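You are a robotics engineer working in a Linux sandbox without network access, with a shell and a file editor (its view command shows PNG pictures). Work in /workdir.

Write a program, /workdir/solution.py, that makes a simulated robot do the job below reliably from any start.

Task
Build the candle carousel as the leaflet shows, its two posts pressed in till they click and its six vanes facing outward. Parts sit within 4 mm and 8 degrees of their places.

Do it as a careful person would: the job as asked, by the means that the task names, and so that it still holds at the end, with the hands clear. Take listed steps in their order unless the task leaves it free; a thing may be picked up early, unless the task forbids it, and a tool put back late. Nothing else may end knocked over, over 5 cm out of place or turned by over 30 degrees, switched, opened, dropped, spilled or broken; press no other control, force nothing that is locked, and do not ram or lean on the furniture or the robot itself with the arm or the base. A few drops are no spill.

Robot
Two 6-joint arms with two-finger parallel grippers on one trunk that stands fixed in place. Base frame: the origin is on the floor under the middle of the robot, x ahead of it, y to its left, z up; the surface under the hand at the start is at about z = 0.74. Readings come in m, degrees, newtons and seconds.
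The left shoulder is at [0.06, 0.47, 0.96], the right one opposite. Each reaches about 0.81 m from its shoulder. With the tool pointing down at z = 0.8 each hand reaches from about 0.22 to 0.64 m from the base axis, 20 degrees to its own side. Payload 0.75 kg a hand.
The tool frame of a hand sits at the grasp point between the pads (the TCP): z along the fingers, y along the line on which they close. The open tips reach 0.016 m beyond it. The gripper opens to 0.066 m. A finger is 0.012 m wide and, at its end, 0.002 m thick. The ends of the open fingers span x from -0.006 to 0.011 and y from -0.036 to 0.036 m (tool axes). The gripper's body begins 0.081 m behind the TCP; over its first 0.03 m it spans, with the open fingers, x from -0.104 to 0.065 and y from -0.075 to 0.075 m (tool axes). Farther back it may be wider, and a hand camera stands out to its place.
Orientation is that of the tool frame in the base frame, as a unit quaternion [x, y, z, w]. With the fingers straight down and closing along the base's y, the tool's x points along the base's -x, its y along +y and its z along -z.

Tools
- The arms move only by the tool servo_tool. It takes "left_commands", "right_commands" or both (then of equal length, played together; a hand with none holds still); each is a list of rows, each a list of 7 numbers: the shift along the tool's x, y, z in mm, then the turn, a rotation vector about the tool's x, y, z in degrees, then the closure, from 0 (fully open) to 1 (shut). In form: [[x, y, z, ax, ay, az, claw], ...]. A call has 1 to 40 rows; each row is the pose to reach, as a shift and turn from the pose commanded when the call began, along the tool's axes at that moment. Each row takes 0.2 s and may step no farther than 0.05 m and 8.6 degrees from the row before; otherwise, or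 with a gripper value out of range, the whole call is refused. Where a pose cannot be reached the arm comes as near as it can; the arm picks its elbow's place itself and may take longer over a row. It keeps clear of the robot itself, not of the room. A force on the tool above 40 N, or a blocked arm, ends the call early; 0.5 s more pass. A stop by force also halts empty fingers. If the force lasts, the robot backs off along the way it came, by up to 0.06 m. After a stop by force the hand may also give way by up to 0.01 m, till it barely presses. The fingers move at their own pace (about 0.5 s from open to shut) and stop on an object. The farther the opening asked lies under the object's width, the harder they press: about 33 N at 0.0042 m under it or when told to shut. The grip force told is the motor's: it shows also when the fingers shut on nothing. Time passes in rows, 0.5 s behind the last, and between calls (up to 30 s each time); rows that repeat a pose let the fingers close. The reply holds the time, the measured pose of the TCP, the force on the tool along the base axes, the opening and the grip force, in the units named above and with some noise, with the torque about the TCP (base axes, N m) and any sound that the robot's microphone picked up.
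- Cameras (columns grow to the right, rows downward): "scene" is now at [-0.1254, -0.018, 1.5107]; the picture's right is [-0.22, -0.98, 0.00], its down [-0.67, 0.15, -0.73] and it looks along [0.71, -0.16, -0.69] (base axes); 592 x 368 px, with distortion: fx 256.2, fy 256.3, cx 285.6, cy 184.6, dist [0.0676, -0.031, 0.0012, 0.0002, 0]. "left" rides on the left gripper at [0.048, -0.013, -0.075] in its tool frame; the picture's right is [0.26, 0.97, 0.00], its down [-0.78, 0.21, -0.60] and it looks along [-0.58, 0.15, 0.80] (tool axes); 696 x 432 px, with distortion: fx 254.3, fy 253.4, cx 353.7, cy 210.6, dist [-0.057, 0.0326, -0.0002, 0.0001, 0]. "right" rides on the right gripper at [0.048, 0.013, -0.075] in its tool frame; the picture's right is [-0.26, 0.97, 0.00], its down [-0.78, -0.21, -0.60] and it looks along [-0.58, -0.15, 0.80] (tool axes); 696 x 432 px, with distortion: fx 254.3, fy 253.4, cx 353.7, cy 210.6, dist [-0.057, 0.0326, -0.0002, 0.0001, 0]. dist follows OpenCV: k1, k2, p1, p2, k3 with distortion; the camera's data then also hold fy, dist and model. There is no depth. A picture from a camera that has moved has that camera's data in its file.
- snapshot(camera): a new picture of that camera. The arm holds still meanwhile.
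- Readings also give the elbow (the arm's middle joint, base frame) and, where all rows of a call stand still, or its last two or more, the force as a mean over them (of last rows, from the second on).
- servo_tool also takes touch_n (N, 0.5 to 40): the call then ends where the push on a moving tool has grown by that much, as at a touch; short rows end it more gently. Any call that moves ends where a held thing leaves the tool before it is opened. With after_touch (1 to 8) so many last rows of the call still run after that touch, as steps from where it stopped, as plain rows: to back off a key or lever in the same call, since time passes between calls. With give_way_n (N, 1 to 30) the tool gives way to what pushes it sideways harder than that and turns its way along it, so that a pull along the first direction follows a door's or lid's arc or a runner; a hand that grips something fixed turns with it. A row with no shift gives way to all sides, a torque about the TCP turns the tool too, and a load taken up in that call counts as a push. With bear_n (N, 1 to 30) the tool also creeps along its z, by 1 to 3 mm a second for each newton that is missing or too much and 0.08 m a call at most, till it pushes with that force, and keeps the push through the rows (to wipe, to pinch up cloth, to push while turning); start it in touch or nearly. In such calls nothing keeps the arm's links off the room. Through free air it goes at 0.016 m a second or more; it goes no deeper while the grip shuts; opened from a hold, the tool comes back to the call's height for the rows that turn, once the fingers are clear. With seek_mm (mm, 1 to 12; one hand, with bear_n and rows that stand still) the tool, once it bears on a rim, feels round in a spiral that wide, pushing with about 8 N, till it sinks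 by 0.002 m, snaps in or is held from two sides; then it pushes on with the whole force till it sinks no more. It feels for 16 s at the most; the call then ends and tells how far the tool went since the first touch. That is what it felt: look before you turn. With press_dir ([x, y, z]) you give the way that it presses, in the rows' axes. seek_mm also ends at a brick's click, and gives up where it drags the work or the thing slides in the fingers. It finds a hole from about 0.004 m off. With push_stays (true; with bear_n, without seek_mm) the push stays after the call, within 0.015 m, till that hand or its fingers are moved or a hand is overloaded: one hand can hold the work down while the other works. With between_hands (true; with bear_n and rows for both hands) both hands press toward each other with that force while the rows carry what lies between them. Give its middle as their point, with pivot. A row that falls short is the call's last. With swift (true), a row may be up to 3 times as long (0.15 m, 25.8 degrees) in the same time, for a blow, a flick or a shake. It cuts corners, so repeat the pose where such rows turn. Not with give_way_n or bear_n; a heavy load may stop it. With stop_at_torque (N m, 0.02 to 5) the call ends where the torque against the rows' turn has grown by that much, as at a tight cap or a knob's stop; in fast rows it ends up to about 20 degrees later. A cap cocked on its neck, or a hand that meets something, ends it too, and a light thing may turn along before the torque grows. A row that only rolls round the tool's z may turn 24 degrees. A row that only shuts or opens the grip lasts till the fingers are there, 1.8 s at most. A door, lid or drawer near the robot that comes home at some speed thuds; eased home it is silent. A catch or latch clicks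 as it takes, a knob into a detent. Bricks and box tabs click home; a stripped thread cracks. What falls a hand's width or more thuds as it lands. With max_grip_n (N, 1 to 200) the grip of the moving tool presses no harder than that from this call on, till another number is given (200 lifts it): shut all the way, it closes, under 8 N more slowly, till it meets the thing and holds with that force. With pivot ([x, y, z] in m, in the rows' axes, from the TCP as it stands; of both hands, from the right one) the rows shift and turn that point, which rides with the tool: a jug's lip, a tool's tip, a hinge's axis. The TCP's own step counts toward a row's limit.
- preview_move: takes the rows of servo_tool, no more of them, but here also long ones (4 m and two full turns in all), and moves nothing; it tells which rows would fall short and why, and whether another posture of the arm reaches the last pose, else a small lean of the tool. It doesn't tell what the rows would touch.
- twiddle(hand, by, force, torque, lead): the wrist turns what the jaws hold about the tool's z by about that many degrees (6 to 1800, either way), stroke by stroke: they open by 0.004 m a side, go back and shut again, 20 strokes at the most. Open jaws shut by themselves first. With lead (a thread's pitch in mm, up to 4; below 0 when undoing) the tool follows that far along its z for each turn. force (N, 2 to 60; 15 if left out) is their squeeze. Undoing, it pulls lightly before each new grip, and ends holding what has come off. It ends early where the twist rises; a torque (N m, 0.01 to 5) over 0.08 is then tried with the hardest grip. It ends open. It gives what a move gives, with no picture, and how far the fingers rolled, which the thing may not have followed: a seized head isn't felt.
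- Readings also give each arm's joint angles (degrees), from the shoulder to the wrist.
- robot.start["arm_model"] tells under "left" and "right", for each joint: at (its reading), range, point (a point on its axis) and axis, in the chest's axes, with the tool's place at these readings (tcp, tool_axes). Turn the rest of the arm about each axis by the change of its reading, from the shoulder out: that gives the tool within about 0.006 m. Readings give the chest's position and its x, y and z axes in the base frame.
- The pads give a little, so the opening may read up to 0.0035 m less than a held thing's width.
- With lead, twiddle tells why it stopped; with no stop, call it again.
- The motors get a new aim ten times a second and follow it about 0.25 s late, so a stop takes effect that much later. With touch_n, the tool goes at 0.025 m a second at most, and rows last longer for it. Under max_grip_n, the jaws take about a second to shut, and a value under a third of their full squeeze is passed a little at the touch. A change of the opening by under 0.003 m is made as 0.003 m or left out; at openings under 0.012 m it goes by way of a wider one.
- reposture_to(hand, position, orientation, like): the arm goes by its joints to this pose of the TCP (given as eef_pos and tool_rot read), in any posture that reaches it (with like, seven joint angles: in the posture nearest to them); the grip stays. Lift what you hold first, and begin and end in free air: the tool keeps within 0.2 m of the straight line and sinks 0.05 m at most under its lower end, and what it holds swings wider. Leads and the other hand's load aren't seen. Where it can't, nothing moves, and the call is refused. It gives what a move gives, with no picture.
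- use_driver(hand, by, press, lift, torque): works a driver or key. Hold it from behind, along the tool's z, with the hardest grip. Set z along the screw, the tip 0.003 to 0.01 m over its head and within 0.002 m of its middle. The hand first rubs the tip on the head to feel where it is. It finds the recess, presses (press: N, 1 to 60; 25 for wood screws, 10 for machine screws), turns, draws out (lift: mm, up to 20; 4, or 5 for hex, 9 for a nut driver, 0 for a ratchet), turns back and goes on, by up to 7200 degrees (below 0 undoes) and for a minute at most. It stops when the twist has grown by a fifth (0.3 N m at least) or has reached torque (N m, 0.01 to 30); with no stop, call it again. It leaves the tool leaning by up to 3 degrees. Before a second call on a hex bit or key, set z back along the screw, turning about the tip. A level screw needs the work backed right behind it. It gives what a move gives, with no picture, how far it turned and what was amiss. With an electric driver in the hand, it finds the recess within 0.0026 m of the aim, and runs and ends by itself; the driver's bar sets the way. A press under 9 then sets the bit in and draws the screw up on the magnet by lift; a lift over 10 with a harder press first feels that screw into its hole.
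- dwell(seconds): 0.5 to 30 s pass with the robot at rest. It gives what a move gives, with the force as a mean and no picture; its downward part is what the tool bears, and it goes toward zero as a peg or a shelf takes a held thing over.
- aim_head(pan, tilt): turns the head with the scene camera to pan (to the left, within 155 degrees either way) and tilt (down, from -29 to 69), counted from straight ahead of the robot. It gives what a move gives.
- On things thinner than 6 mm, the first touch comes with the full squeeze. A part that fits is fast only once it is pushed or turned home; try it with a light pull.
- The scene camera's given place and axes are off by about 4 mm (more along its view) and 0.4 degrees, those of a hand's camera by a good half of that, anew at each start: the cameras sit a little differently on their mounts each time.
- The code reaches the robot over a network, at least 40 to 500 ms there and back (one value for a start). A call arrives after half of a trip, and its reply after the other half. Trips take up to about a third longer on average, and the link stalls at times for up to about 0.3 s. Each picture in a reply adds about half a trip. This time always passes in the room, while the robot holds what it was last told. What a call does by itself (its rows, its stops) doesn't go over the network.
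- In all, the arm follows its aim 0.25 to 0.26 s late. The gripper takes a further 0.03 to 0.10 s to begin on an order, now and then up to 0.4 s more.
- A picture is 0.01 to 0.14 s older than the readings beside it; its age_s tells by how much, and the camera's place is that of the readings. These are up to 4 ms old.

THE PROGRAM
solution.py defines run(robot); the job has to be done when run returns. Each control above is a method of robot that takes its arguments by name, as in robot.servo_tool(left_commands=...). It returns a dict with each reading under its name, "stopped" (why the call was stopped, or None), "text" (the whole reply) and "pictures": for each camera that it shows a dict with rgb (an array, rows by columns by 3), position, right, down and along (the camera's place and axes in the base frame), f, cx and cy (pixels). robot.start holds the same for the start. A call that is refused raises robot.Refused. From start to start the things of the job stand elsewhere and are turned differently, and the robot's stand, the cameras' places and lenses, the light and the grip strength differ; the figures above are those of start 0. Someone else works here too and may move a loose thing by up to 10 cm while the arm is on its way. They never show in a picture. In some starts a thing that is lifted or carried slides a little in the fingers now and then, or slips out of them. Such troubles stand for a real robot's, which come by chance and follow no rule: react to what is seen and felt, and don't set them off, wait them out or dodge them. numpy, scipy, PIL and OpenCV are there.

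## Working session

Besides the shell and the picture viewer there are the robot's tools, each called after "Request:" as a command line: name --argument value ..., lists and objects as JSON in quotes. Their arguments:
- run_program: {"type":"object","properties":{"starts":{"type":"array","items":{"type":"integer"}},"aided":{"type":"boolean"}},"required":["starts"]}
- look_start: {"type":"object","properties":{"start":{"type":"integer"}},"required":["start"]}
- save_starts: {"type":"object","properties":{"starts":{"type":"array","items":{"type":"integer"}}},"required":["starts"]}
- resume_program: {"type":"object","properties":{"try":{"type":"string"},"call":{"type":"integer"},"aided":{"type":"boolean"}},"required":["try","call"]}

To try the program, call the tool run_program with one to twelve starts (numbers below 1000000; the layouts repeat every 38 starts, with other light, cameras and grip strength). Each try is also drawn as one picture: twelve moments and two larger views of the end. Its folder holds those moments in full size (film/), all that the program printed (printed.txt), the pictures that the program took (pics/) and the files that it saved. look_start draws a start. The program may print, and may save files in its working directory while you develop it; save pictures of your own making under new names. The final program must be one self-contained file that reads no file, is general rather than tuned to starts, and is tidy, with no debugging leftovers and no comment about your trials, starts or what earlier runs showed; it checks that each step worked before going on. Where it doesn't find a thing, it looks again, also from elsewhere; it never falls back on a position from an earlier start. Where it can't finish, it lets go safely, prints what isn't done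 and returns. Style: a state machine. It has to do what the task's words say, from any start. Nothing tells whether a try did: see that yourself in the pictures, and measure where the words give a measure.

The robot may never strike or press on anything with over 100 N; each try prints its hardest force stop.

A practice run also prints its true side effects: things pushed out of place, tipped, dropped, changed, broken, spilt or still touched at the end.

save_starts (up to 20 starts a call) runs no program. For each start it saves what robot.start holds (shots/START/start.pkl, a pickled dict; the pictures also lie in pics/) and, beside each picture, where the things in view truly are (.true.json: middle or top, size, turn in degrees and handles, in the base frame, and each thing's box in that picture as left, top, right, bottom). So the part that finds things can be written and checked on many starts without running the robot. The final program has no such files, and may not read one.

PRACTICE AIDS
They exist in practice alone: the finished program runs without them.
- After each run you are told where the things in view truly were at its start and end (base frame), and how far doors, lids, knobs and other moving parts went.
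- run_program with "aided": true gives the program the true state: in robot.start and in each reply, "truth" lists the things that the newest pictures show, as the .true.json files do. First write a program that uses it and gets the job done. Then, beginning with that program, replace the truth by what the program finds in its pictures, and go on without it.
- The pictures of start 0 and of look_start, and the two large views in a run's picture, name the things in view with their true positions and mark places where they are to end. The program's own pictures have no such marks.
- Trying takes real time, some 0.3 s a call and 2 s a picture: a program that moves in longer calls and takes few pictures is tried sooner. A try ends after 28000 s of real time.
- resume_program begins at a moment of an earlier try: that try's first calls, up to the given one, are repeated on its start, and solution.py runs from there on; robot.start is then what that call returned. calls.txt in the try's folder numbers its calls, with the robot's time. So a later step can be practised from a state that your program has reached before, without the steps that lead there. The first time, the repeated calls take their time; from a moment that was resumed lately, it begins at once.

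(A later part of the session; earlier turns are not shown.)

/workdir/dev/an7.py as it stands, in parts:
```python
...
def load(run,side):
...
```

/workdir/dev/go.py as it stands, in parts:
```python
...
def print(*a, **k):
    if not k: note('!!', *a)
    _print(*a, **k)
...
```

```bash
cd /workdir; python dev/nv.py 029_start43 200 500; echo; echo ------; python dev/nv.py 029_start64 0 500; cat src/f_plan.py
```

```text
#229 click:
press left 0 [0.1 0 -1] b6[-0.1 -1.9 0.2]5.1] b13[0.3 -3.8 0.3]9.1] | [243] servo_tool: heard: snap b20[0.1 -3.2 -1.1]12.6]
#247 fetch: |fetch post left 1.2 [100.4 320.6 4.4] [1 3.7 100.4] [0.2 0.6 -0.8] [0.2 0.6 -0.8] closed 14mm holds 0.73 14mm [1.5 5.3 101.1] [0.16 0.62 -0.77] | above right [1.2 -0.9 -0.2] p[1.6 -0.3 2.8]^ p[-2.4 -1.4 3]^ p[0.2 -1.3 -0.4] p[0 -1.1 -0.6] p[0.6 -0.9 -0.5] p[0.1 0.1 -1.2] coax[0.7 0.4 -0.6] p[0.9 0.7 0.3] p[1.4 0.1 -0.1] p[0.1 -0.2 -0.8] coax[0 -0.5 -4.7] push[0.2 -0.7 2.1][-1.3 -0.1 2.1] | rests[-0.8 -71.8 7.4] m 0.7 226  base[0 0.5 0.3 0 0 -1.1] | seated post [0.6 -0.3 1.8 0.1 0.1 -102.8]
#320 click:
press right 0.3 [-0.2 0.1 -1] b6[-0.8 2.5 0.6]6] b13[-0.6 3.6 0.8]5.4] | [345] servo_tool: heard: snap b20[-0.5 3 -0.5]18.2]
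#350 fetch: |fetch rotor left 1.2 [1.9 337 1] [1 -1.8 79.4] [0.2 -0.3 -0.9] [-0.3 0.1 -0.9]
!! fetch: a rotor is not where it was
#354 mend:
#356 seek: | found [1.7 336.9 0.6] [0 0 1] [2 336.9 1.4]
#375 fetch: |fetch rotor left 1.6 [1.7 336.9 0.6] [-0.5 -2 79.4] [-0.1 -0.3 -0.9] [-0.2 0.3 -0.9] closed 13mm holds 0.65 13mm [-0.47 -1.1 80] [-0.08 -0.33 -0.94] | above right [0.5 -0.1 -0.9] p[1.1 -1.4 6.9]^ p[0.1 -0.1 4.4]^ p[-0.1 -0.1 -1.8] coax[0.5 -0.3 -4.5] push[0.3 -0.4 3][0.3 0.3 1.5] push[0.1 -0.4 0.9][0.6 1.8 1.1] | rests[1.4 -4.7 8.2] m 0.6 249  base[2.5 -4.6 0.3 0 0 -0.9] | seated rotor [-0.1 1.1 4.9 3 0.2 -0.9]
!! build_in: a rotor does not sit in its place
#420 mend:
#422 fetch: |fetch rotor left 1.9 [1.4 -4.7 8.2] [-1 -1.8 79.4] [-0.2 -0.3 -0.9] [0.2 -0.2 -0.9] closed 13mm holds 0.65 13mm [-1.2 -1.4 79.6] [-0.15 -0.25 -0.96] | [445] servo_tool: right hand out of reach, approached as far as the arm can: row 10 (row 10: the arm would meet the robot's body; short by 0 m and 2 degrees)
!! build_in: the right arm fell short
#445 mend: holds 0.66 13mm [-1.4 -1.6 80.3] [-0.14 -0.24 -0.96] | [450] servo_tool: right hand out of reach, approached as far as the arm can: row 2 (row 2: the arm would meet the robot's body; short by 0 m and 2 degrees)
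!! build_in: the right arm fell short
#450 mend: holds 0.67 13mm [-1.4 -1.8 80.6] [-0.14 -0.24 -0.96] | [455] servo_tool: right hand out of reach, approached as far as the arm can: row 2 (row 2: the arm would meet the robot's body; short by 0 m and 2 degrees)
!! deliver: the right arm fell short
#455 mend: holds 0.66 13mm [-1.4 -2 80.6] [-0.14 -0.24 -0.96] | [462] servo_tool: right hand out of reach, approached as far as the arm can: row 2 (row 2: the arm would meet the robot's body; short by 0 m and 2 degrees)
!! deliver: the right arm fell short
#462 mend: holds 0.66 13mm [-1.6 -2.3 80.6] [-0.14 -0.23 -0.96] | [467] servo_tool: right hand out of reach, approached as far as the arm can: row 2 (row 2: the arm would meet the robot's body; short by 0 m and 2 degrees)
!! deliver: the right arm fell short
#467 mend: holds 0.68 13mm [-1.8 -2.8 80.9] [-0.13 -0.22 -0.97] | [472] servo_tool: right hand out of reach, approached as far as the arm can: row 2 (row 2: the arm would meet the robot's body; short by 0 m and 2 degrees)
!! deliver: the right arm fell short
#472 mend: |peak MB 318

------

#0 look_round:
#4 take_stock:
#43 fetch: |fetch tealight right 0.3 [-169.4 80 -0.2] [0 0 9] [0 0 -1] [0 0 -1] closed 37mm holds 0.72 37mm [0.24 -0.07 10.4] [10mm 0 -1] | above left [-0.4 0.2 0] p[2.3 0.7 4.5]^ p[0.5 -0.1 3.5]^ p[-0.7 -1.1 -1.5] coax[-0.9 -1.1 -1.6] coax[-1.1 -1.4 -1.1] p[-1.3 -0.3 -1.1] coax[-0.9 -0.2 -1.8] coax[-1.8 -0.5 -3.6] push[-1.4 -0.2 1.5][-2 3.5 -0.2] | rests[-61.2 39.1 13.2] m 0.8 72  base[-1.5 -0.6 0.4 0 0 0.6] | seated tealight [-1.1 -0.4 0.8 -1.7 1.4 -45.3]
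#98 fetch: |fetch tealight right 0.5 [-123.9 187.3 -0.1] [0 0.2 9] [0 0.2 -1] [0.1 0.1 -1] closed 37mm holds 0.67 37mm [-0.27 -0.50 8.7] [0.05 0.17 -0.98] | above left [-1.5 -0.5 0.7] p[-1.6 1.7 2.1]^ p[-0.5 -0.6 3.4]^ p[-1.4 -0.1 -3.4] push[0.1 0.9 0.9][-1.1 2.5 -0.1] | rests[55.8 -39.8 13.8] m 0.8 72  base[-1.7 -0.5 0.2 0 0 0.8] | seated tealight [-1.2 0.7 1.5 -0.6 2.1 -45.2]
#140 fetch: |fetch tealight right 0.8 [-181.5 238.9 0.2] [0 -0.3 9.1] [0 -0.3 -0.9] [0.1 0.3 -0.9] closed 37mm holds 0.79 37mm [0.06 0.73 10] [0 -0.32 -0.95] | above left [-1.7 -0.6 1.1] p[-0.1 1.1 3.6]^ p[-0.1 2 3.8]^ p[-0.6 -0.9 -2.4] coax[0.1 0.5 -4.3] | rests[56.1 42 12.7] m 0.7 72  base[-1.5 -0.4 0 0 0 1.3] | seated tealight [0.4 0.4 0.7 0.2 0.7 119.7]
#176 fetch: |fetch tealight left inf [163.3 288.9 -1.2] [0.8 0 9.4] [0.8 0 -0.6] [0.8 -0.1 -0.7]
#176 make_way: |aside post left 2.2 [100.3 320.3 4] [0 -5.9 104] [0 -1 -0.2] closed 15mm holds 0.72 15mm [0.14 -5.4 104.5] [0 -0.98 -0.17]
#198 set_down: holds 0.78 15mm [0.17 -5.5 104.8] [0 -0.98 -0.17] | rests[-111.1 100.6 7.2] m 0.7 126  base[-1 -1.5 0.1 0 0 0.8]
#210 fetch: |fetch tealight left 41.8 [163.3 288.9 -1.2] [0.3 -0.6 9.2] [0.3 -0.6 -0.8] [0.2 -0.6 -0.8]
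!! fetch: a tealight is not where it was
#213 mend:
#216 seek: | found [209.3 259.2 -0.5] [0 0 1] [160.5 289 -1.2]
#225 fetch: |fetch tealight left inf [209.3 259.2 -0.5] [0.8 0 9.4] [0.8 0 -0.6] [0.7 0.2 -0.7]
#225 make_way:
!! make_way: no hand reaches a tealight
#225 mend:
#228 fetch: |fetch tealight left inf [209.3 259.2 -0.5] [0.8 0 9.4] [0.8 0 -0.6] [0.7 0.2 -0.7]
#228 make_way:
!! make_way: no hand reaches a tealight
#228 mend:
#230 fetch: |fetch tealight left inf [209.3 259.2 -0.5] [0.8 0 9.4] [0.8 0 -0.6] [0.7 0.2 -0.7]
#230 make_way:
!! make_way: no hand reaches a tealight
#230 mend:
#231 fetch: |fetch tealight left inf [209.3 259.2 -0.5] [0.8 0 9.4] [0.8 0 -0.6] [0.7 0.2 -0.7]
#231 make_way:
!! make_way: no hand reaches a tealight
#231 mend:
#232 fetch: |fetch tealight left inf [209.3 259.2 -0.5] [0.8 0 9.4] [0.8 0 -0.6] [0.7 0.2 -0.7]
#232 make_way:
!! make_way: no hand reaches a tealight
#232 mend:
#232 fetch: |fetch tealight left inf [209.3 259.2 -0.5] [0.8 0 9.4] [0.8 0 -0.6] [0.7 0.2 -0.7]
#232 make_way:
!! make_way: no hand reaches a tealight
#232 mend: |peak MB 322
# ----------------------------------------------------------------------------- grasps and room to move

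BACK_OFF = 0.04
PLAY = 0.011  # how much wider than a thing the fingers open
SWAY = 0.025  # how far a slender thing may lean in its hole
TURNS = pose(turn(Z, np.arange(24) * 15 * DEG))
SYMMETRY = dict(tealight=TURNS, post=TURNS, rotor=TURNS, tree=TURNS, hub=TURNS, bridge=TURNS[::12], vane=TURNS[:1])
Grasp = collections.namedtuple("Grasp", "T width cost firm")


def pinches(point, width, tilts, depths, R=np.eye(3), cost=0.0, firm=True, sides=(0,)):
    """Tool poses that close along R's y on a point, leaning from R's -z, with the tips `depths` mm past it."""
    for tilt, depth, side in itertools.product(tilts, depths, sides):
        axes = R @ turn(Y, tilt * DEG) @ turn(Z, side * DEG) @ DOWN
        T = pose(axes, np.array(point) * MM - axes @ (TIP - Z * depth * MM))
        yield Grasp(T, width * MM, cost + 0.15 * (max(depths) - depth) + 0.3 * abs(tilt) / 90, firm)


def grasps_of(kind):
    slight, steep, any_way = np.arange(-50, 51, 10), np.arange(-60, 61, 15), np.arange(-180, 180, 20)
    across, both = turn(Z, 90 * DEG), (0, 180)
    if kind == "tealight":
        found = [*pinches((0, 0, 10), 38, slight, (1, 3)),
                 *pinches((0, 0, 6), 38, 180 + slight, (2,), firm=False)]
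    elif kind == "post":
        found = [g for z in (35, 60, 85, 105) for g in pinches((0, 0, z), 16, any_way, (6,))]
    elif kind == "rotor":
        found = [g for z in (50, 85) for g in pinches((0, 0, z), 14, any_way, (6,))]
    elif kind == "tree":
        found = [g for z, width, cost in ((13, 22.5, 0.2), (25, 18, 0), (37, 13, 0.2))
                 for g in pinches((0, 0, z), width, np.arange(-170, 180, 10), (5,), cost=cost)]
    elif kind == "bridge":
        found = [g for y in (-50, -25, 0, 25, 50)
                 for g in pinches((0, y, 4.4), 24, steep, (2,), across, abs(y) / 50, sides=both)]
    elif kind == "hub":
        found = [*pinches((0, 0, 24), 19.2, np.arange(-70, 71, 10), (5,)),
                 *pinches((34, 0, 7.6), 15.2, (60, 90, 120), (4,), turn(X, 90 * DEG), 1.0, False, both)]
    else:
        found = [*pinches((0, 0, 28), 11.7, slight, (5,), sides=both),
                 *pinches((0, 0, 24), 11.7, any_way[np.abs(any_way) > 50], (4,), cost=0.5, firm=False, sides=both)]
        for tilt, y, z in ((-80, 1.5, 35), (-70, 0.7, 33.7), (-60, 0, 32.3), (-50, -1, 30.7), (-40, -2, 29.4), (-30, 1, 30),
                           (-20, 0, 30), (-10, -2.5, 29.5), (0, -4.5, 29.5), (15, -5.7, 30), (35, -5.7, 31.5)):
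            found += pinches((0, y, z), 11.7, (tilt,), (0,), across, 0.4 + abs(tilt + 30) / 60, sides=both)
        for R in (np.eye(3), across):
            found += pinches((0, 0, 7), 6.8, any_way[np.abs(any_way) > 70], (3,), R, 0.5, False, both)
        for x in (32, 50):
            found += pinches((x, 0, BLADE_HEIGHT), 2, any_way, (3,), BLADE @ turn(X, 90 * DEG), 0.5, False, both)
    found = Grasp(*map(np.array, zip(*found)))
    fits = hand_room(found.T, found.width + PLAY, [Body(SHAPES[kind], np.eye(4))], 2 * MM) > 0.5 * MM
    return Grasp(*(values[fits] for values in found))


def clearance(shape, T, obstacles, far):
    """For each pose of a shape, how far it stays from the obstacles, up to `far`.

    A slender thing could pass between the skin points of the robot's coarse shapes, so its spine is tried as well.
    """
    least = np.full(len(T), far)
    for body in obstacles:
        local = inv(body.T) @ T
        near = np.flatnonzero(body.shape.distance(apply(local, shape.middle), shape.radius + far) < shape.radius + far)
        for some in np.array_split(near, 1 + len(near) // 100) if len(near) else ():
            distance = body.shape.distance(apply(local[some], shape.skin).reshape(-1, 3), far)
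            least[some] = np.minimum(least[some], distance.reshape(len(some), -1).min(1))
            if shape.step > 5 and len(body.shape.spine):
                radius, height = body.shape.spine.T
                distance = shape.distance(apply(inv(local[some]), np.outer(height, Z)).reshape(-1, 3), far + 0.015)
                least[some] = np.minimum(least[some], (distance.reshape(len(some), -1) - radius - SWAY * height).min(1))
    return least


def hand_room(T, opening, obstacles, far):
    apart = np.multiply.outer(opening * np.ones(len(T)) / 2, Y)
    room = clearance(PALM, T, obstacles, far + 5 * MM) - 5 * MM
    for shape, side in zip(FINGERS, (1, -1)):
        on = room > 0
        room[on] = np.minimum(room[on], clearance(shape, T[on] @ pose(p=side * apart[on]), obstacles, far))
    return room


GRASPS = {kind: grasps_of(kind) for kind in COUNTS}


def arm_room(arm, q, opening, obstacles, far, load=None):
    """How far the arm, and a part that it holds, stay from the obstacles at each posture."""
    upper, fore, tool = arm.links(q)
    room = hand_room(tool, opening, obstacles, far)
    for shape, T in [(FOREARM, fore), (UPPER_ARM, upper)] + ([(load.shape, tool @ load.grasp)] if load else []):
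        on = room > 0
        room[on] = np.minimum(room[on], clearance(shape, T[on], obstacles, far))
    return room


def strain(q):
    """How awkward postures are: stretched, with the wrist straight or twisted, or near a joint's end."""
    q = q / DEG
    cost = (np.maximum(56 - q[..., 2], 0) / 11) ** 2 + (np.maximum(32 - q[..., 4], 0) / 12) ** 2
    cost += (q[..., 3] / 90) ** 2 + (q[..., 5] / 200) ** 2 + (np.maximum(np.abs(q[..., 5]) - 145, 0) / 15) ** 2
    return np.nan_to_num(cost + (np.maximum(q[..., 4] - 105, 0) / 10) ** 2, nan=np.inf)


def backed(T, by=BACK_OFF):
    return T @ pose(p=-Z * by)


def reaching(arm, places, grasps, rise, obstacles, care=1):
    """The cost of each grasp (rows) on a part at each place (columns); `care` weighs awkward postures.

    The hand has to get there open, straight along its fingers, and to move the part by `rise`.
    """
    T = places[None] @ grasps.T[:, None]
    q = arm.solve(np.stack([T, backed(T, BACK_OFF / 2), backed(T), shifted(T, rise)], 2))
    cost = care * (strain(q).max(2) + 0.5 * strain(q[:, :, 0]))
    for mishap in arm.mishaps:
        cost += 2.5 * np.exp(-np.sum(((T - mishap) / [0.5, 0.5, 0.5, 0.02]) ** 2, (2, 3)))
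    cost[~(np.abs(q - q[:, :, :1]).max((2, 3)) < 50 * DEG)] = np.inf
    opening = np.broadcast_to(grasps.width[:, None] + PLAY, cost.shape)
    for stage, least in enumerate((0.6 * MM, 2 * MM, 5 * MM, 2 * MM)):
        on = np.isfinite(cost)
        room = arm_room(arm, q[:, :, stage][on], opening[on], obstacles, least + 4 * MM)
        cost[on] += np.where(room > least, ((least + 4 * MM - room) / (4 * MM)) ** 2, np.inf)
    return cost


@functools.cache
def pairings(kind):
    """The cost of one hand with each grasp meeting the other with each grasp, at each of the part's like turns."""
    grasps, spins = GRASPS[kind], SYMMETRY[kind][::3] if len(SYMMETRY[kind]) > 2 else SYMMETRY[kind]
    cost = np.full((len(grasps.T), len(grasps.T), len(spins)), np.inf)
    if kind != "tealight":
        for i, (T, width) in enumerate(zip(grasps.T, grasps.width)):
            cost[i] = meeting(T, width, spins[None] @ grasps.T[:, None], grasps.width[:, None])
    return cost, spins


def meeting(T, width, others, widths):
    """The cost of a hand at T meeting a second one at each of the other poses, on the same part."""
    apart = angle(others[..., :3, 2], T[:3, 2]) / DEG
    cost = np.where(apart > 65, (np.maximum(110 - apart, 0) / 45) ** 2, np.inf)
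    openings = np.broadcast_to(widths + PLAY, cost.shape)
    for first, second in ((T, others), (T, backed(others, 0.02)), (backed(T, 0.02), others)):
        on = np.isfinite(cost)
        room = hand_room(second[on], openings[on], hand_bodies(first, width + PLAY), 12 * MM)
        cost[on] += np.where(room > 4 * MM, ((12 * MM - room) / (8 * MM)) ** 2, np.inf)
    return cost


def route(arm, goal, obstacles, margin, chance):
    """Joint postures that lead the arm clear of the obstacles to a goal, or None."""
    levers = np.array([0.6, 0.6, 0.45, 0.2, 0.2, 0.12])
    ends = np.array([arm.q, goal])
    at_ends, places = arm_room(arm, ends, arm.opening, obstacles, margin, arm.held), arm.tool(ends)[:, :3, 3]

    def clear(a, b):
        q = np.linspace(a, b, 2 + int(np.abs(b - a) @ levers / 0.014))[1:]
        from_ends = norm(arm.tool(q)[:, None, :3, 3] - places)
        needed = np.minimum((np.minimum(at_ends, 0.8 * at_ends) - 1 * MM + margin * from_ends / 0.15).min(1), 0.9 * margin)
        return all(np.all(arm_room(arm, q[k::4], arm.opening, obstacles, margin, arm.held) > needed[k::4])
                   for k in range(min(4, len(q))))

    def shortened(path):
        if len(path) < 3:
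            return path[1:]
        k = next(k for k in range(len(path) - 1, 0, -1) if k == 1 or clear(path[0], path[k]))
        return [path[k]] + shortened(path[k:])

    if clear(*ends):
        return [goal]
    trees = [[[q]] for q in ends]  # the ways that lead out from either end
    for attempt in range(300):
        own, other = trees[attempt % 2], trees[1 - attempt % 2]
        way = own[chance.integers(len(own))]
        if chance.random() < 0.5:
            T = backed(arm.tool(way[-1]), chance.uniform(0, 0.06))
            q = arm.solve(shifted(T, chance.normal(size=3) * 0.015 + Z * chance.uniform(0, 0.08)))
        else:
            lift = chance.uniform(0, 30) * np.array([0, -1, 0.4, 0, 0.3, 0])
            q = np.clip(way[-1] + (lift + chance.normal(size=6) * min(attempt / 4, 15)) * DEG, *LIMITS)
        if np.isfinite(q).all() and clear(way[-1], q):
            own.append(way + [q])
            for meet in (other[0], other[-1], max(other, key=lambda way: arm.tool(way[-1])[2, 3]))[:len(other)]:
                if clear(q, meet[-1]):
                    path = own[-1] + meet[::-1]
                    return shortened(path[::-1] if attempt % 2 else path)
    return None


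def facing(point, distances, elevations, rolls=(0, 45, -45, 90, -90, 180)):
    """Tool poses from which the hand's camera sees a point beyond the fingertips."""
    ways = itertools.product(np.arange(0, 360, 20), elevations, rolls, distances)
    azimuth, elevation, roll, distance = np.array(list(ways), float).T
    R = euler("ZYZ", azimuth * DEG, (elevation - 90) * DEG, roll * DEG) @ DOWN
    return pose(R, point - (R @ np.c_[0.02 + 0 * distance, 0 * distance, distance][..., None])[..., 0])
```

View /workdir/runs/029_start43/film.png

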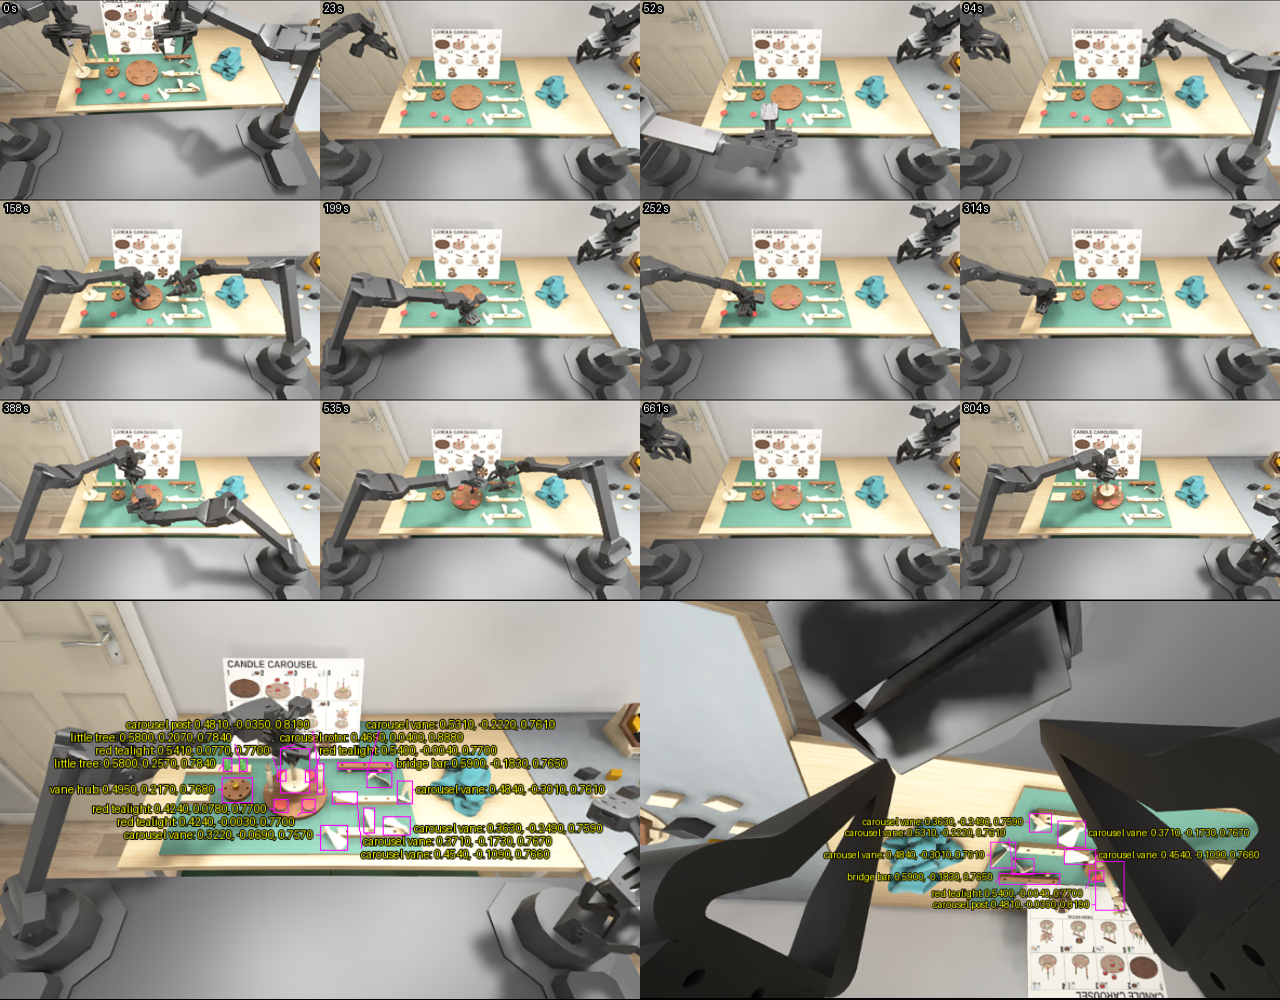

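```bash
cd /workdir; cat dev/rs.py; cat src/c_models.py | sed -n 95,169p; cat > dev/q1.py <<'E'
import pickle,glob,numpy as np,re
np.set_printoptions(precision=1,suppress=True,linewidth=200)
for f in sorted(glob.glob('/workdir/runs/029*/log.pkl')):
    L=pickle.load(open(f,'rb'))['calls']; last=None
    for n,name,kw,out in L:
        t=[l for l in out['text'].split('\n') if 'out of reach' in l]
        if t:
            side='left' if 'left_commands' in kw else 'right'
            msg=re.sub(r'row \d+','',t[0].split('can:')[1])[:150]
            q=np.array(out[side+'_joint angles'])
            if last is not None and np.abs(q-last).max()<3: continue
            last=q
            print(f.split('/')[3][4:],n,side,q,np.array(out[side+'_eef_pos'])*1000,msg)
E
python dev/q1.py
```

```text
"""offline access to a saved state: s=state(run,n)"""
import sys; __name__='p'; exec(open('dev/p1.py').read())
def state(run,n):
    class Up(pickle.Unpickler):
        def persistent_load(s,name): return Fake() if name=='ROBOT' else eval(name,globals())
    return Up(open(f'/workdir/runs/{run}/state_{n:04d}.pkl','rb')).load()

def hub_shape():
    s = turned_shape(3.5, (42.6, 0), (42.6, HUB_TOP), (9.6, HUB_TOP), (9.6, 33.2), (5.9, 38))
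    for spin in np.arange(6) * 60 * DEG:
        s.square(7.3, HUB_TOP, VANE_RING * turn(Z, spin)[:2, 0], spin)
    return s


def vane_shape():
    s = Shape(2.5)
    s.box(-3.4, 3.4, -3.4, 3.4, 0, 15.1, hidden=("top",))
    s.box(-5.75, 5.75, -5.75, 5.75, 15.1, 35)
    half = [(5.75, 5.2), (56.7, 18), (61.6, 17.6), (65.8, 14.6), (68, 10.2)]
    s.prism([(x, -w) for x, w in half] + half[::-1], -1.3, 1.3, BLADE, (0, 0, BLADE_HEIGHT), hidden=(9,))
    return s


KIT, BENCH = bench_shape(base_shape()), bench_shape(Shape(5))
KIT_ITEMS = blocks(*(hull.points / MM for hull, _ in KIT.hulls if hull.points[:, 2].max() > 0))
LEAFLET = blocks(corners(157, 340, -212, 212, 0) + corners(307, 340, -212, 212, 265))
ROOM = blocks(corners(-245, 500, -900, 900, -60, -MAT_THICK), corners(-100, 500, -900, -440, -MAT_THICK, 60),
              LEAFLET.corners / MM)           # the table, whatever lies beside the mat, and the leaflet's stand
HAZE = blocks(corners(-245, 300, -450, 450, 0, 165))  # where parts not yet found may stand
SHAPES = {
    "base": base_shape().done(),
    "tealight": turned_shape(3, (18.9, 0), (19, 15.7)).done(),
    "post": post_shape().done(),
    "rotor": rotor_shape().done(),
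    "tree": tree_shape().done(),
    "bridge": bridge_shape().done(),
    "hub": hub_shape().done(),
    "vane": vane_shape().done(),
}


# ----------------------------------------------------------------------------- the robot's shape

def finger_shape():
    """The finger on the tool's +y side, shut."""
    cuts = [corners(-3.5, 7.5, 0.2, 2, 16), corners(-10.5, 10.5, 1.4, 9.5, 0), corners(-25.5, 16.5, 4, 26, -35),
            corners(-29, 25, 4.5, 29, -42) + corners(-32, 26, 5, 30, -52) + corners(-28, 21, 5.5, 30, -58),
            corners(-25, 19, 6, 30, -80)]
    s = Shape(0)
    for s.step, piece in ((2.5, cuts[0] + cuts[1]), (5, cuts[1] + cuts[2]), (10, cuts[2] + cuts[3]),
                          (14, corners(-25, 19, 5.5, 30, -58) + cuts[4])):
        s.solid(piece)
    return s


def mirrored(shape):
    s = Shape(0)
    for hull, step in shape.hulls:
        s.step = step / MM
        s.solid(hull.points * [1, -1, 1] / MM)
    return s


def palm_shape():
    """The rail, the two cameras and the wrist."""
    s = Shape(14)
    s.solid(corners(-34, 20, -77, 77, -78, -106))
    s.solid(corners(15, 64, -27, 27, -69, -93))
    s.solid(corners(-104, -62, -24, 24, -90, -132) + corners(-62, -34, -24, 24, -104, -126))
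    s.step = 22
    s.solid(corners(-38, 30, -32, 32, -106, -215))
    return s


FINGERS = finger_shape().done(), mirrored(finger_shape()).done()
PALM = palm_shape().done()
UPPER_ARM = turned_shape(35, (55, 0), (50, 340)).done()
FOREARM = turned_shape(25, (45, -30), (36, 320)).done()
DECK = blocks(corners(-300, 130, -600, 600, 0, 835))


start38 36 right [ 82.3 -76.1   0.  156.3 -38.5  92.7  -7.7] [ 188.1 -450.8  985.3]   (: the arm would meet the robot's body; short by 0.011 m and 3.0 degrees)
start41 893 right [  53.8   30.8    0.   149.9  -80.3   61.5 -147.8] [ 300.1 -435.3  792.4]   (: the arm would meet the robot's body; short by 0.013 m and 4.0 degrees)
start41 899 right [  59.3   22.6    0.   150.1  -73.9   64.  -152.3] [ 295.1 -411.4  823.3]   (: the arm would meet the robot's body; short by 0.026 m and 2.0 degrees)
start43 445 right [ 30.8 -79.5   0.  142.8   0.3 109.    6.9] [  68.8 -463.7 1010.3]   (: the arm would meet the robot's body; short by 0.031 m and 2.0 degrees)
start43 472 right [ 34.1 -79.8   0.  144.5   0.5 107.3  10.8] [  71.  -460.7 1001.8]   (: the arm would meet the robot's body; short by 0.022 m and 2.0 degrees)
start55 1593 right [ 74.1  34.7   0.   95.7 -34.1  63.9 -32. ] [271.6 -94.4 808.4]   (: the arm would meet the robot's body; short by 0.003 m and 3.0 degrees)
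start55 1627 right [ 75.6  36.2   0.   93.8 -36.2  66.   -7.9] [269.7 -87.1 809.2]   (: the arm would meet the robot's body; short by 0.001 m and 4.0 degrees)
start55 1629 right [ 75.7  36.2   0.   94.3 -37.   65.4  -2.1] [270.1 -87.8 808. ]   (: the arm would meet the robot's body; short by 0.001 m and 4.0 degrees)
start55 1652 right [ 76.2  34.7   0.   96.3 -38.8  64.   11.1] [269.4 -88.7 812.9]   (: the arm would meet the robot's body; short by 0.003 m and 4.0 degrees)
start55 1675 right [ 76.4  34.3   0.   96.9 -39.2  63.4  15.1] [268.8 -88.5 813.8]   (: the arm would meet the robot's body; short by 0.005 m and 2.0 degrees)
start55 1676 right [ 76.6  34.2   0.   97.  -39.4  63.5  18.4] [267.8 -88.7 814.3]   (: the arm would meet the robot's body; short by 0.002 m and 4.0 degrees)
start55 1699 right [ 76.8  33.7   0.   97.9 -40.1  63.1  21.5] [266.9 -89.3 815.5]   (: the arm would meet the robot's body; short by 0.001 m and 5.0 degrees)
start55 1722 right [ 77.3  33.2   0.   98.7 -40.2  62.9  24.6] [263.2 -90.7 816. ]   (: the arm would meet the robot's body; short by 0.001 m and 3.0 degrees)
start57 34 right [ 97.2 -61.6   0.  156.7 -39.9  90.   12.2] [ 181.  -404.5  975.5]   (: the arm would meet the robot's body; short by 0.004 m and 2.0 degrees)
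start57 1951 right [  9.3 -64.4   0.  116.3   1.1  95.6  -6.8] [ 156.7 -450.4 1159.9]   (: the arm can't take that pose from this posture; short by 0.027 m and 4.0 degrees)
start57 1955 right [ 73.5 -70.6   0.  110.6   3.8 125.4 -64.1] [  43.7 -486.4 1152.5]   (: joint 5 at its end (1 is at the shoulder); short by 0.008 m and 5.0 degrees)
start57 1964 right [ 77.2 -71.4   0.  110.8   4.5 125.5 -64.5] [  42.4 -490.1 1151.3]   (: joint 5 at its end (1 is at the shoulder); short by 0.003 m and 2.0 degrees)
start57 1974 right [ 80.5 -72.    0.  112.    4.8 125.6 -65.7] [  42.6 -492.3 1145.9]   (: joint 5 at its end (1 is at the shoulder); short by 0.006 m and 4.0 degrees)
start69 1309 right [ 40.9 -33.6   0.   58.2  35.1 104.3 -42.2] [  86.9 -299.3 1404.7]   (: the arm can't take that pose from this posture; short by 0.007 m and 1.0 degrees)
start90 354 right [ 78.   31.2   0.  103.3 -45.6  41.1  79.9] [248.  -36.3 804.2]   (: the arm would meet the robot's body; short by 0.006 m and 0.0 degrees)
```

```bash
cd /workdir; python dev/nv.py 029_start40 400 1800 | cut -c1-900
```

```text
#440 mend: holds 0.68 12mm [3.3 -0.93 33.8] [0.33 -0.09 -0.94] holds 0.68 12mm [3.4 -1 33.9] [0.32 -0.09 -0.94] closed 22mm holds 0.80 22mm [-7.4 -0.04 13.5] [-0.99 0 0.16] holds 0.84 22mm [-6.9 10mm 13.3] [-0.99 0 0.12] closed 12mm holds 0.72 12mm [3.7 -4 35.1] [0.44 -0.45 -0.77] holds 0.69 12mm [3.7 -4 35] [0.44 -0.45 -0.78] closed 22mm holds 0.64 22mm [-5.6 0.13 12.8] [-0.99 0 0.12] holds 0.84 22mm [-5.2 0.23 12.7] [-0.99 0 0.12] closed 12mm holds 0.82 12mm [4.4 4.9 33.4] [0.43 0.43 -0.80] holds 0.49 12mm [4.1 4.5 33.4] [0.43 0.42 -0.80] closed 21mm holds 0.64 21mm [4.5 -4.9 15] [0.59 -0.63 0.51] holds 0.86 21mm [4.6 -5 14.9] [0.59 -0.63 0.51] closed 12mm holds 0.77 12mm [3.4 3.3 34.4] [0.45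 0.46 -0.77] holds 0.72 12mm [3.3 3.1 34.5] [0.44 0.46 -0.77] closed 22mm holds 0.80 22mm [-0.06 -4.3 14.9] [0 -0.94 0.34] holds 0.78 22mm [-0.06 -4 14.9] [0 -0.94 0.35] closed 12mm holds 0.71 12mm
!! build_in: the left arm is at the end of its reach
#599 mend: holds 0.71 12mm [-3 0.18 33.9] [-0.64 10mm -0.77] holds 0.66 12mm [-2.6 0.21 33.9] [-0.63 10mm -0.77] closed 22mm holds 0.64 22mm [2.5 -2.8 15.9] [0.53 -0.53 0.66] holds 0.80 22mm [2.6 -2.9 16.4] [0.53 -0.53 0.66] closed 15mm holds 0.75 15mm [0.11 5.4 35.2] [-0.01 0.94 -0.34] | above right [0.4 0.6 0.1][-2.8 -2.9 -89.3] p[0.7 2 3.5]^ p[0 -0.8 4.4]^ p[2.9 -0.2 -1.9] coax[1.2 -0.8 -1.3] coax[-0.2 -1.8 -0.2] p[-0.4 -0.2 -4] push[-0.1 -0.3 -0.5][-0.9 -1.1 1.1] | rests[0.6 30 20.7] m 0.7 117  base[0.5 0.6 0.1 0 0 0.1] | seated tree [0.2 -0.2 -1.5 1.3 -0.5 -13.9]
#678 fetch: |fetch tree left 4.2 [100.3 164.8 9.1] [1.5 -0.9 32.3] [0.3 -0.2 -0.9] [0.3 -0.2 -0.9] |revolve rotor -60 1 left rotor 1.4 [-1 1.8 79.4] [0.3 0.1 -0.9] closed 13mm | turned -60.3 -151.7
#692 fetch: |fetch tree left 0.6 [100.3 164.8 9.1] [1.5 -0.9 32.3] [0.3 -0.2 -0.9] [0.3 -0.2 -0.9] closed 12mm holds 0.75 12mm [1.7 -0.94 34.3] [0.28 -0.17 -0.95] | above right [0.4 0.4 0.2][1.6 2.9 -151] p[1.4 -0.1 4.1]^ p[0.4 -0.5 3.1]^ p[-0.1 -0.1 -1.6] coax[-3.1 4.2 -8.6] p[-2.6 1.5 -7] | rests[-25.9 -14.3 22.5] m 0.7 141  base[0.1 0.3 0.3 0 0 0.2] | seated tree [0.7 -2.7 -4 -5.9 -2 -178.9]
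!! build_in: a tree does not sit in its place
#732 mend:
#735 fetch: |fetch tree right 0.8 [-25.9 -14.3 22.5] [2.4 -0.7 20.7] [0.5 -0.1 -0.9] [0.5 0.2 -0.8] closed 17mm holds 0.75 17mm [2.3 -0.67 23.1] [0.45 -0.13 -0.88] | above left [-0.4 -0.3 0.3][2.2 1.9 -150.3] p[1 0 5]^ p[1.4 0.5 4.5]^ p[2.7 -2.5 -0.2] p[-4.1 8.8 -0.3] p[4.7 0.6 0.5] p[3.6 2.1 -0.1] p[0.5 0.4 -0.7] p[1.4 0.8 0.1] p[1.7 -1.7 -0.8] coax[1.2 -2.2 -1.5] coax[0 4.8 -1.1] p[0.7 -0.6 -0.8] coax[-1.2 4.2 -1.8] p[2 1.2 0.4] p[-0.3 -2.9 -0.5] p[0.9 5.3 2.4]
!! build_in: a tree does not find its way in
#818 mend: holds 0.69 17mm [2.7 -0.79 22.2] [0.48 -0.08 -0.87] | above left [-0.1 -0.2 0.2][-0.6 0.2 -166.3] p[4.1 1 5.3]^ p[-0.5 -0.8 0.5]^ p[3 2.3 2.7] p[-1.6 5.3 -8.2] p[-1.6 6.5 -3.5] p[-0.9 1.6 -8.5] | rests[-25.4 -14.5 21.4] m 0.7 125  base[0 -0.4 0.2 0 0 0.1] | seated tree [-0.8 0.3 -1.6 1.5 -0.5 179.9]
#862 align: |revolve rotor 61.5 1 left rotor 0.3 [0 2 79.4] [0.2 -0.3 -0.9] closed 13mm | turned 61.4 -91.1
#876 fetch: |fetch bridge right 2.2 [110.1 -225.2 12] [0 1.4 3] [0 0.7 -0.7] [0 0.7 -0.7] closed 23mm holds 0.72 23mm [-0.24 1.9 4] [0 0.71 -0.71] | above left [-0.2 -0.4 0.3][-1.2 -3.8 -91] p[0.7 0.5 1.9]^ p[0.8 1.9 1.6] p[-2.3 0 1.9] p[-2.3 -0.1 1.9] p[-2.4 1.5 2.5] p[-1.4 2.5 2.3] p[0.9 0.9 2.7] p[1.7 -0.5 2.3] p[1.4 0.6 2.4] p[0.2 0.4 2.6] p[2.1 -1.5 2.4] p[-1.1 -1.5 2.2] p[2.4 -0.7 5.3] p[-1.7 -1 1.9] p[0.8 -1.2 3.2] p[0 0 2] p[-0.6 -0.2 2] p[2.2 0.8 1.8] p[0 -0.6 1.9] p[-0.5 -0.6 1.9] p[2.9 -0.2 2.2] p[0.9 4.9 3.2] p[3.1 2.1 1.7] p[1.7 0.5 1.8]
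!! build_in: a bridge does not find its way in
#998 mend: holds 0.83 23mm [-0.11 1.7 3.8] [-0.01 0.70 -0.72] holds 0.83 23mm [-0.04 1.8 3.7] [-0.01 0.70 -0.72] closed 23mm holds 0.78 23mm [-0.10 23.5 2.3] [0 -0.70 -0.72] | above right [-0.3 -0.3 0.3][-2.6 2.4 -89.8] p[0.3 0.7 2.3]^ p[1.5 -1.6 1.6] p[-2 -0.7 0.9] p[-1.2 -0.2 0.8] p[-0.2 -1.4 -5.3] p[1.2 0.7 2.8]^ p[1.2 0 3.9]^ p[-0.5 0 6.2] p[-0.2 -0.2 -2.2] coax[-0.4 -0.5 -6.1] push[-0.3 0.2 0.7][0.4 0.6 0.2] | rests[-1 0.3 123.1] m 0.8 220  base[-0.7 0.1 -0.1 0 0 0.6] | seated bridge [-0.3 0.2 0.2 0.2 0.8 0.4]
#1078 align: |revolve rotor -10.8 1 right rotor 2.8 [0 5.2 82] [0.9 0.1 -0.5] closed 13mm | turned -11 -96.1
#1099 align: |revolve rotor 6.6 1 left rotor 2.2 [0 3.9 80.4] [0.7 -0.1 -0.7] closed 13mm | turned 6.2 -91.6
#1117 fetch: |fetch hub left 0.3 [15 175.1 0.1] [1.6 -0.4 19.3] [0.3 -0.1 -0.9] [0.3 0 -0.9] closed 19mm holds 0.68 19mm [2.5 -0.74 18.9] [0.33 -0.09 -0.94] | [1128] servo_tool: stopped in row 7 (left hand): the held thing left the tool; the commanded pose is now the measured one
!! build_in: the left arm was stopped: stopped in row 7 (left hand): the held thing left the tool; the commanded pose is now the measured one
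#1128 mend:
!! mend: a hub slipped from the fingers
#1129 mend:
#1131 seek: | found [4.8 183.7 0.1] [0 0 1] [-2.7 178.6 155.1]
#1140 align: |revolve rotor 7.4 1 left rotor 2.9 [-1.3 5 82] [0.9 0.1 -0.5] closed 12mm | turned 7 -88.2
#1154 fetch: |fetch hub left 2 [4.8 183.7 0.1] [-0.7 -2.4 19.7] [-0.1 -0.5 -0.9] [-0.3 -0.4 -0.9] closed 19mm holds 0.64 19mm [-0.41 -2.4 19.8] [-0.14 -0.50 -0.85] | above right [1.2 -0.5 0.9][-0.3 0.3 -85.7] p[-1.2 -0.8 2.5]^ p[-1.4 -0.8 3.6]^ p[3.6 4.5 -3.8] p[3.4 -4.8 0.3] p[0.4 -1.3 0.4] p[-0.7 -0.1 0.4] p[0.8 2.3 0.1] p[-0.4 2.4 0.5] p[1.4 0.8 0.3] p[0.5 -5.2 0.4] p[0.2 -1.5 0.9] p[0.7 -0.2 0.5] p[0.7 -1.2 0.4]
!! build_in: a hub does not find its way in
#1227 mend: holds 0.65 19mm [-0.75 -2.8 19.6] [-0.13 -0.48 -0.87] | above right [1 -0.3 1.3][-0.7 1.1 -88] p[1.1 0.1 3.2]^ p[-1.3 0.1 2.1]^ p[3.4 -6.1 2.4] p[-0.5 -0.1 0.5] p[-1.9 -1.9 0.6] p[0.2 0.9 0.1] p[3.2 1.9 0.2] p[3.5 -0.8 0.1] p[-0.8 -3.1 0.6] p[3.6 -0.6 2.5] p[0.2 -4.5 2.1] p[1.8 -5.4 1.1] p[-1.1 0.7 0.6]
!! build_in: a hub does not find its way in
#1293 mend: holds 0.63 19mm [-0.69 -2.4 19.7] [-0.13 -0.51 -0.85] holds 0.59 19mm [-0.66 -2.5 19.5] [-0.14 -0.50 -0.85] closed 15mm holds 0.63 15mm [0.10 -30.8 7.6] [10mm 1 20mm] | above left [1.2 -0.7 1][0.3 0.3 -88.5] p[-0.9 1.3 4.6]^ p[0.4 0.5 3.2]^ p[-0.5 -0.5 -4.8] push[0.9 0.3 0.1][0.1 -0.1 0.2] | rests[2.7 -0.2 143] m 0.8 239  base[1.6 -0.5 -0.2 0 0 1.1] | seated hub [0.2 -1.1 0.2 0.4 0.7 -179.9]
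#1342 fetch: |fetch vane right 1 [-178.1 -370.8 -6.8] [0 -2 29.4] [0 0.6 -0.8] [0 -0.3 -1] closed 11mm holds 0.74 11mm [-0.03 -4.3 28.7] [-0.02 0.65 -0.76] | above left [0.9 -0.2 1][0.6 -0.5 -101.5] p[-2.8 1.8 2.3]^ p[-1.1 0.9 4.9]^ p[-0.1 0.2 -3.1] push[0.4 0.2 0.8][-0.8 -1 -1.1] | rests[26.8 -22.3 142.6] m 0.7 220  base[1.2 -0.3 0 0 0 1.3] | seated vane [0 0.1 0.8 0.1 1.6 0]
#1379 fetch: |fetch vane right 3.4 [-25.3 -150.3 1.2] [3.8 0 24.8] [0.8 0 -0.6] [0.8 0 -0.7] closed 11mm holds 0.77 11mm [4.6 0.10 26.3] [0.76 0 -0.65] | above left [1.4 -0.2 0.9][2.1 -2.2 -101.6] p[-0.3 1 -0.2]^ p[-0.1 0.2 -5.9] push[0 0.6 0.6][1.9 0.4 0] | rests[8.1 31.6 144] m 0.7 164  base[1.3 -0.4 0 0 0 1.1] | seated vane [0.1 0.3 0.5 0.8 1.4 0.1]
#1417 fetch: |fetch vane right 3.8 [-185.6 -11.2 6.9] [50 2.6 27.4] [0 0.9 0.5] [0.5 0 -0.9] closed 1mm holds 0.81 1mm [50.1 1.9 27.2] [10mm 0.89 0.46] holds 0.82 1mm [50.1 1.8 27.2] [10mm 0.89 0.46] closed 11mm holds 0.75 11mm [-2.2 0.14 23.7] [-0.36 0 -0.93] | above right [1.1 -0.2 1.1][2.6 -0.3 -101.9] p[-0.3 0.5 -1.3]^ coax[0.1 -0.1 -1.2] coax[1.6 -3.1 0.4] p[6.4 1.5 4.3] p[3.6 -3 4.5] p[0.8 0.2 -0.7] p[2.5 -0.1 0.6] p[-0.2 0.3 -5.6] push[-1.4 -0.6 0.9][0.1 -0.1 1.3] | rests[-21.9 22.9 143.2] m 0.7 193  base[1.2 -0.4 0.1 0 0 0.9] | seated vane [0.3 -0.2 0.9 -0.6 1.7 0.2]
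#1505 fetch: |fetch vane right 4.3 [13.7 -380.1 -5.3] [0 -2 29.4] [0 0.6 -0.8] [-0.2 -0.4 -0.9] |revolve hub 30 1 left hub 0.2 [1.5 0.9 19.3] [0.1 -0.4 -0.9] closed 19mm | turned 29.6 -73.8
#1526 fetch: |fetch vane right 1.3 [13.7 -380.1 -5.3] [0 -2 29.4] [0 0.6 -0.8] [-0.2 -0.4 -0.9] closed 11mm holds 0.74 11mm [-0.02 -3.7 30.8] [-0.01 0.65 -0.76] | above left [1.5 -1 1.2][0.1 2.2 -73.7] p[-0.2 -1.8 1.3]^ p[0.3 -0.5 1.1]^ p[0.1 0 -2.6] push[0.3 -0.1 0.8][0.2 -1.1 -0.3] | rests[15 -31.3 144.8] m 0.6 207  base[2 -0.7 0 0 0 1.1] | seated vane [0.9 2.7 0.3 5 -0.7 -1]
#1565 fetch: |fetch vane right 4.5 [-72.5 -222.6 7.1] [50 2.6 27.4] [0 0.9 0.5] [-0.5 0.1 -0.9] closed 1mm holds 0.85 1mm [50.2 2.8 27.2] [10mm 0.88 0.47] holds 0.83 1mm [50.3 2.7 27.1] [0 0.88 0.48] closed 11mm holds 0.80 11mm [-0.02 -0.68 28.7] [0 0.35 -0.94] | above right [1.6 -1 0.9][0.7 1.1 -73.3] p[-1.7 0.7 3.2]^ p[0.5 0.9 3.3]^ p[0.3 -0.4 -5.5] push[-0.1 -0.4 1][-1.1 0.8 0.7] | rests[-21.8 -24.4 143.2] m 0.8 195  base[1.4 -0.8 0 0 0.1 1] | seated vane [-0.1 0.2 0.7 0.1 2 -0.1]
#1625 fetch: |fetch vane right 5.5 [53 -255.3 7.4] [0 3 6.5] [0 1 -0.2] [0.1 0.2 -1] closed 6mm holds 0.82 6mm [-0.21 2.5 2.4] [-0.01 0.98 -0.19] holds 0.83 6mm [-0.14 2.6 2.2] [-0.01 0.98 -0.19] closed 11mm holds 0.79 11mm [0.07 -8.8 31.4] [10mm -0.58 -0.82] | above right [1.1 0.5 1.5][-1.3 -1.1 -73.9] p[0.5 0 3.3]^ p[0 0.3 -3.2] push[0.1 0.4 1][1.7 -0.9 0.6] | rests[23.7 25.8 143.9] m 0.7 219  base[1 1 -0.1 0 0 1.3] | seated vane [0.7 2.1 0.9 4 0.3 -0.6]
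#1677 align: |revolve hub -14.3 1 left hub 1 [1.5 0.9 19.3] [0.2 -0.2 -0.9] closed 19mm | turned -14.3 -88.9
#1692 inspect: | rests[-58.5 39.4 13.1] m 0.8 51  base[1.4 -0.5 0.2 0 0.1 1.1] | seated tealight [-1 0.4 0.8 -0.3 0.9 0.4] | rests[58.3 41.2 13.1] m 0.8 45  base[1.4 -0.5 0.2 0 0.1 1.1] | seated tealight [-0.4 0 1 -0.6 -0.2 -30.1] | rests[60.2 -40.5 12.4] m 0.7 60  base[1.4 -0.5 0.1 0 0.1 1.1] | seated tealight [-0.1 -0.3 0.3 -2.7 0.4 0] | rests[-57 -42.1 12.4] m 0.8 10  base[1.4 -0.5 0.1 0 0.1 1.1] | seated tealight [-1 0.2 0.2 -1.8 1.4 104.8] | rests[12.3 -27.3 23] m 0.7 120  base[1.4 -0.5 0.1 0 0.1 1.1] | seated tree [-0.1 0.1 -0.9 0 -0.1 179.9] | rests[-10.1 26 22.2] m 0.8 85  base[1.4 -0.5 0.1 0 0.1 1.1] | seated tree [0.1 -0.1 -1.5 -2 -0.7 -13.9] | rests[1.1 33.5 143.9] m 0.7 272  base[1.4 -0.5 0.1 0 0.1 1.1] | seated vane [-0.2 0.8 0.9 0.6 1.3 0.1] | rests[30.9 17.7 143.5] m 0.5 238  base[1.4 -0.5 0.1 0 0.1 1.1] | seated vane [0.1 0 0.7 -0.4 1.4 0.3] | rests[-25.4 -16.4 144.8] m 0
#1703 align:
!! align: no hand can turn the rotor
#1703 mend:
#1706 inspect: | rests[-58.5 39.3 13.1] m 0.8 54  base[1.3 -0.4 0.1 0 0.1 1] | seated tealight [-1 0.1 1 -0.2 1 0.4] | rests[57.9 41.3 13.1] m 0.8 44  base[1.3 -0.4 0.1 0 0.1 1] | seated tealight [-0.9 0 1.1 -1 -0.3 -30.1] | rests[60.4 -39.9 12.5] m 0.8 59  base[1.3 -0.4 0.1 0 0.1 1] | seated tealight [0.2 0.2 0.4 -2.6 -0.5 0] | rests[-57.1 -42 12.3] m 0 0  base[1.3 -0.4 0.1 0 0 1] | seated tealight [-1 0.2 0.2 -1.8 1.4 104.8] | rests[12.4 -27.3 23.4] m 0.7 158  base[1.3 -0.4 0.1 0 0 1] | seated tree [0 0.2 -0.4 -0.7 -0.8 179.9] | rests[-10.2 25.9 22.1] m 0.8 95  base[1.3 -0.4 0.1 0 0.1 1] | seated tree [0.3 -0.2 -1.5 -4 -1.4 -13.9] | rests[1.6 33.9 143.6] m 0.7 210  base[1.3 -0.4 0.1 0 0.1 1] | seated vane [0.1 0.3 0.6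 0.1 1.3 0.2] | rests[30.7 17.6 144.2] m 0.6 268  base[1.3 -0.4 0.1 0 0.1 1] | seated vane [-0.2 -0.1 1.4 -0.9 1.5 0.7] | rests[-25.5 -16.1 144.9] m 0.8 322  base[1.3 -0.4
#1718 wind_up:
!! The carousel is built.
#1722 None: |peak MB 317
```

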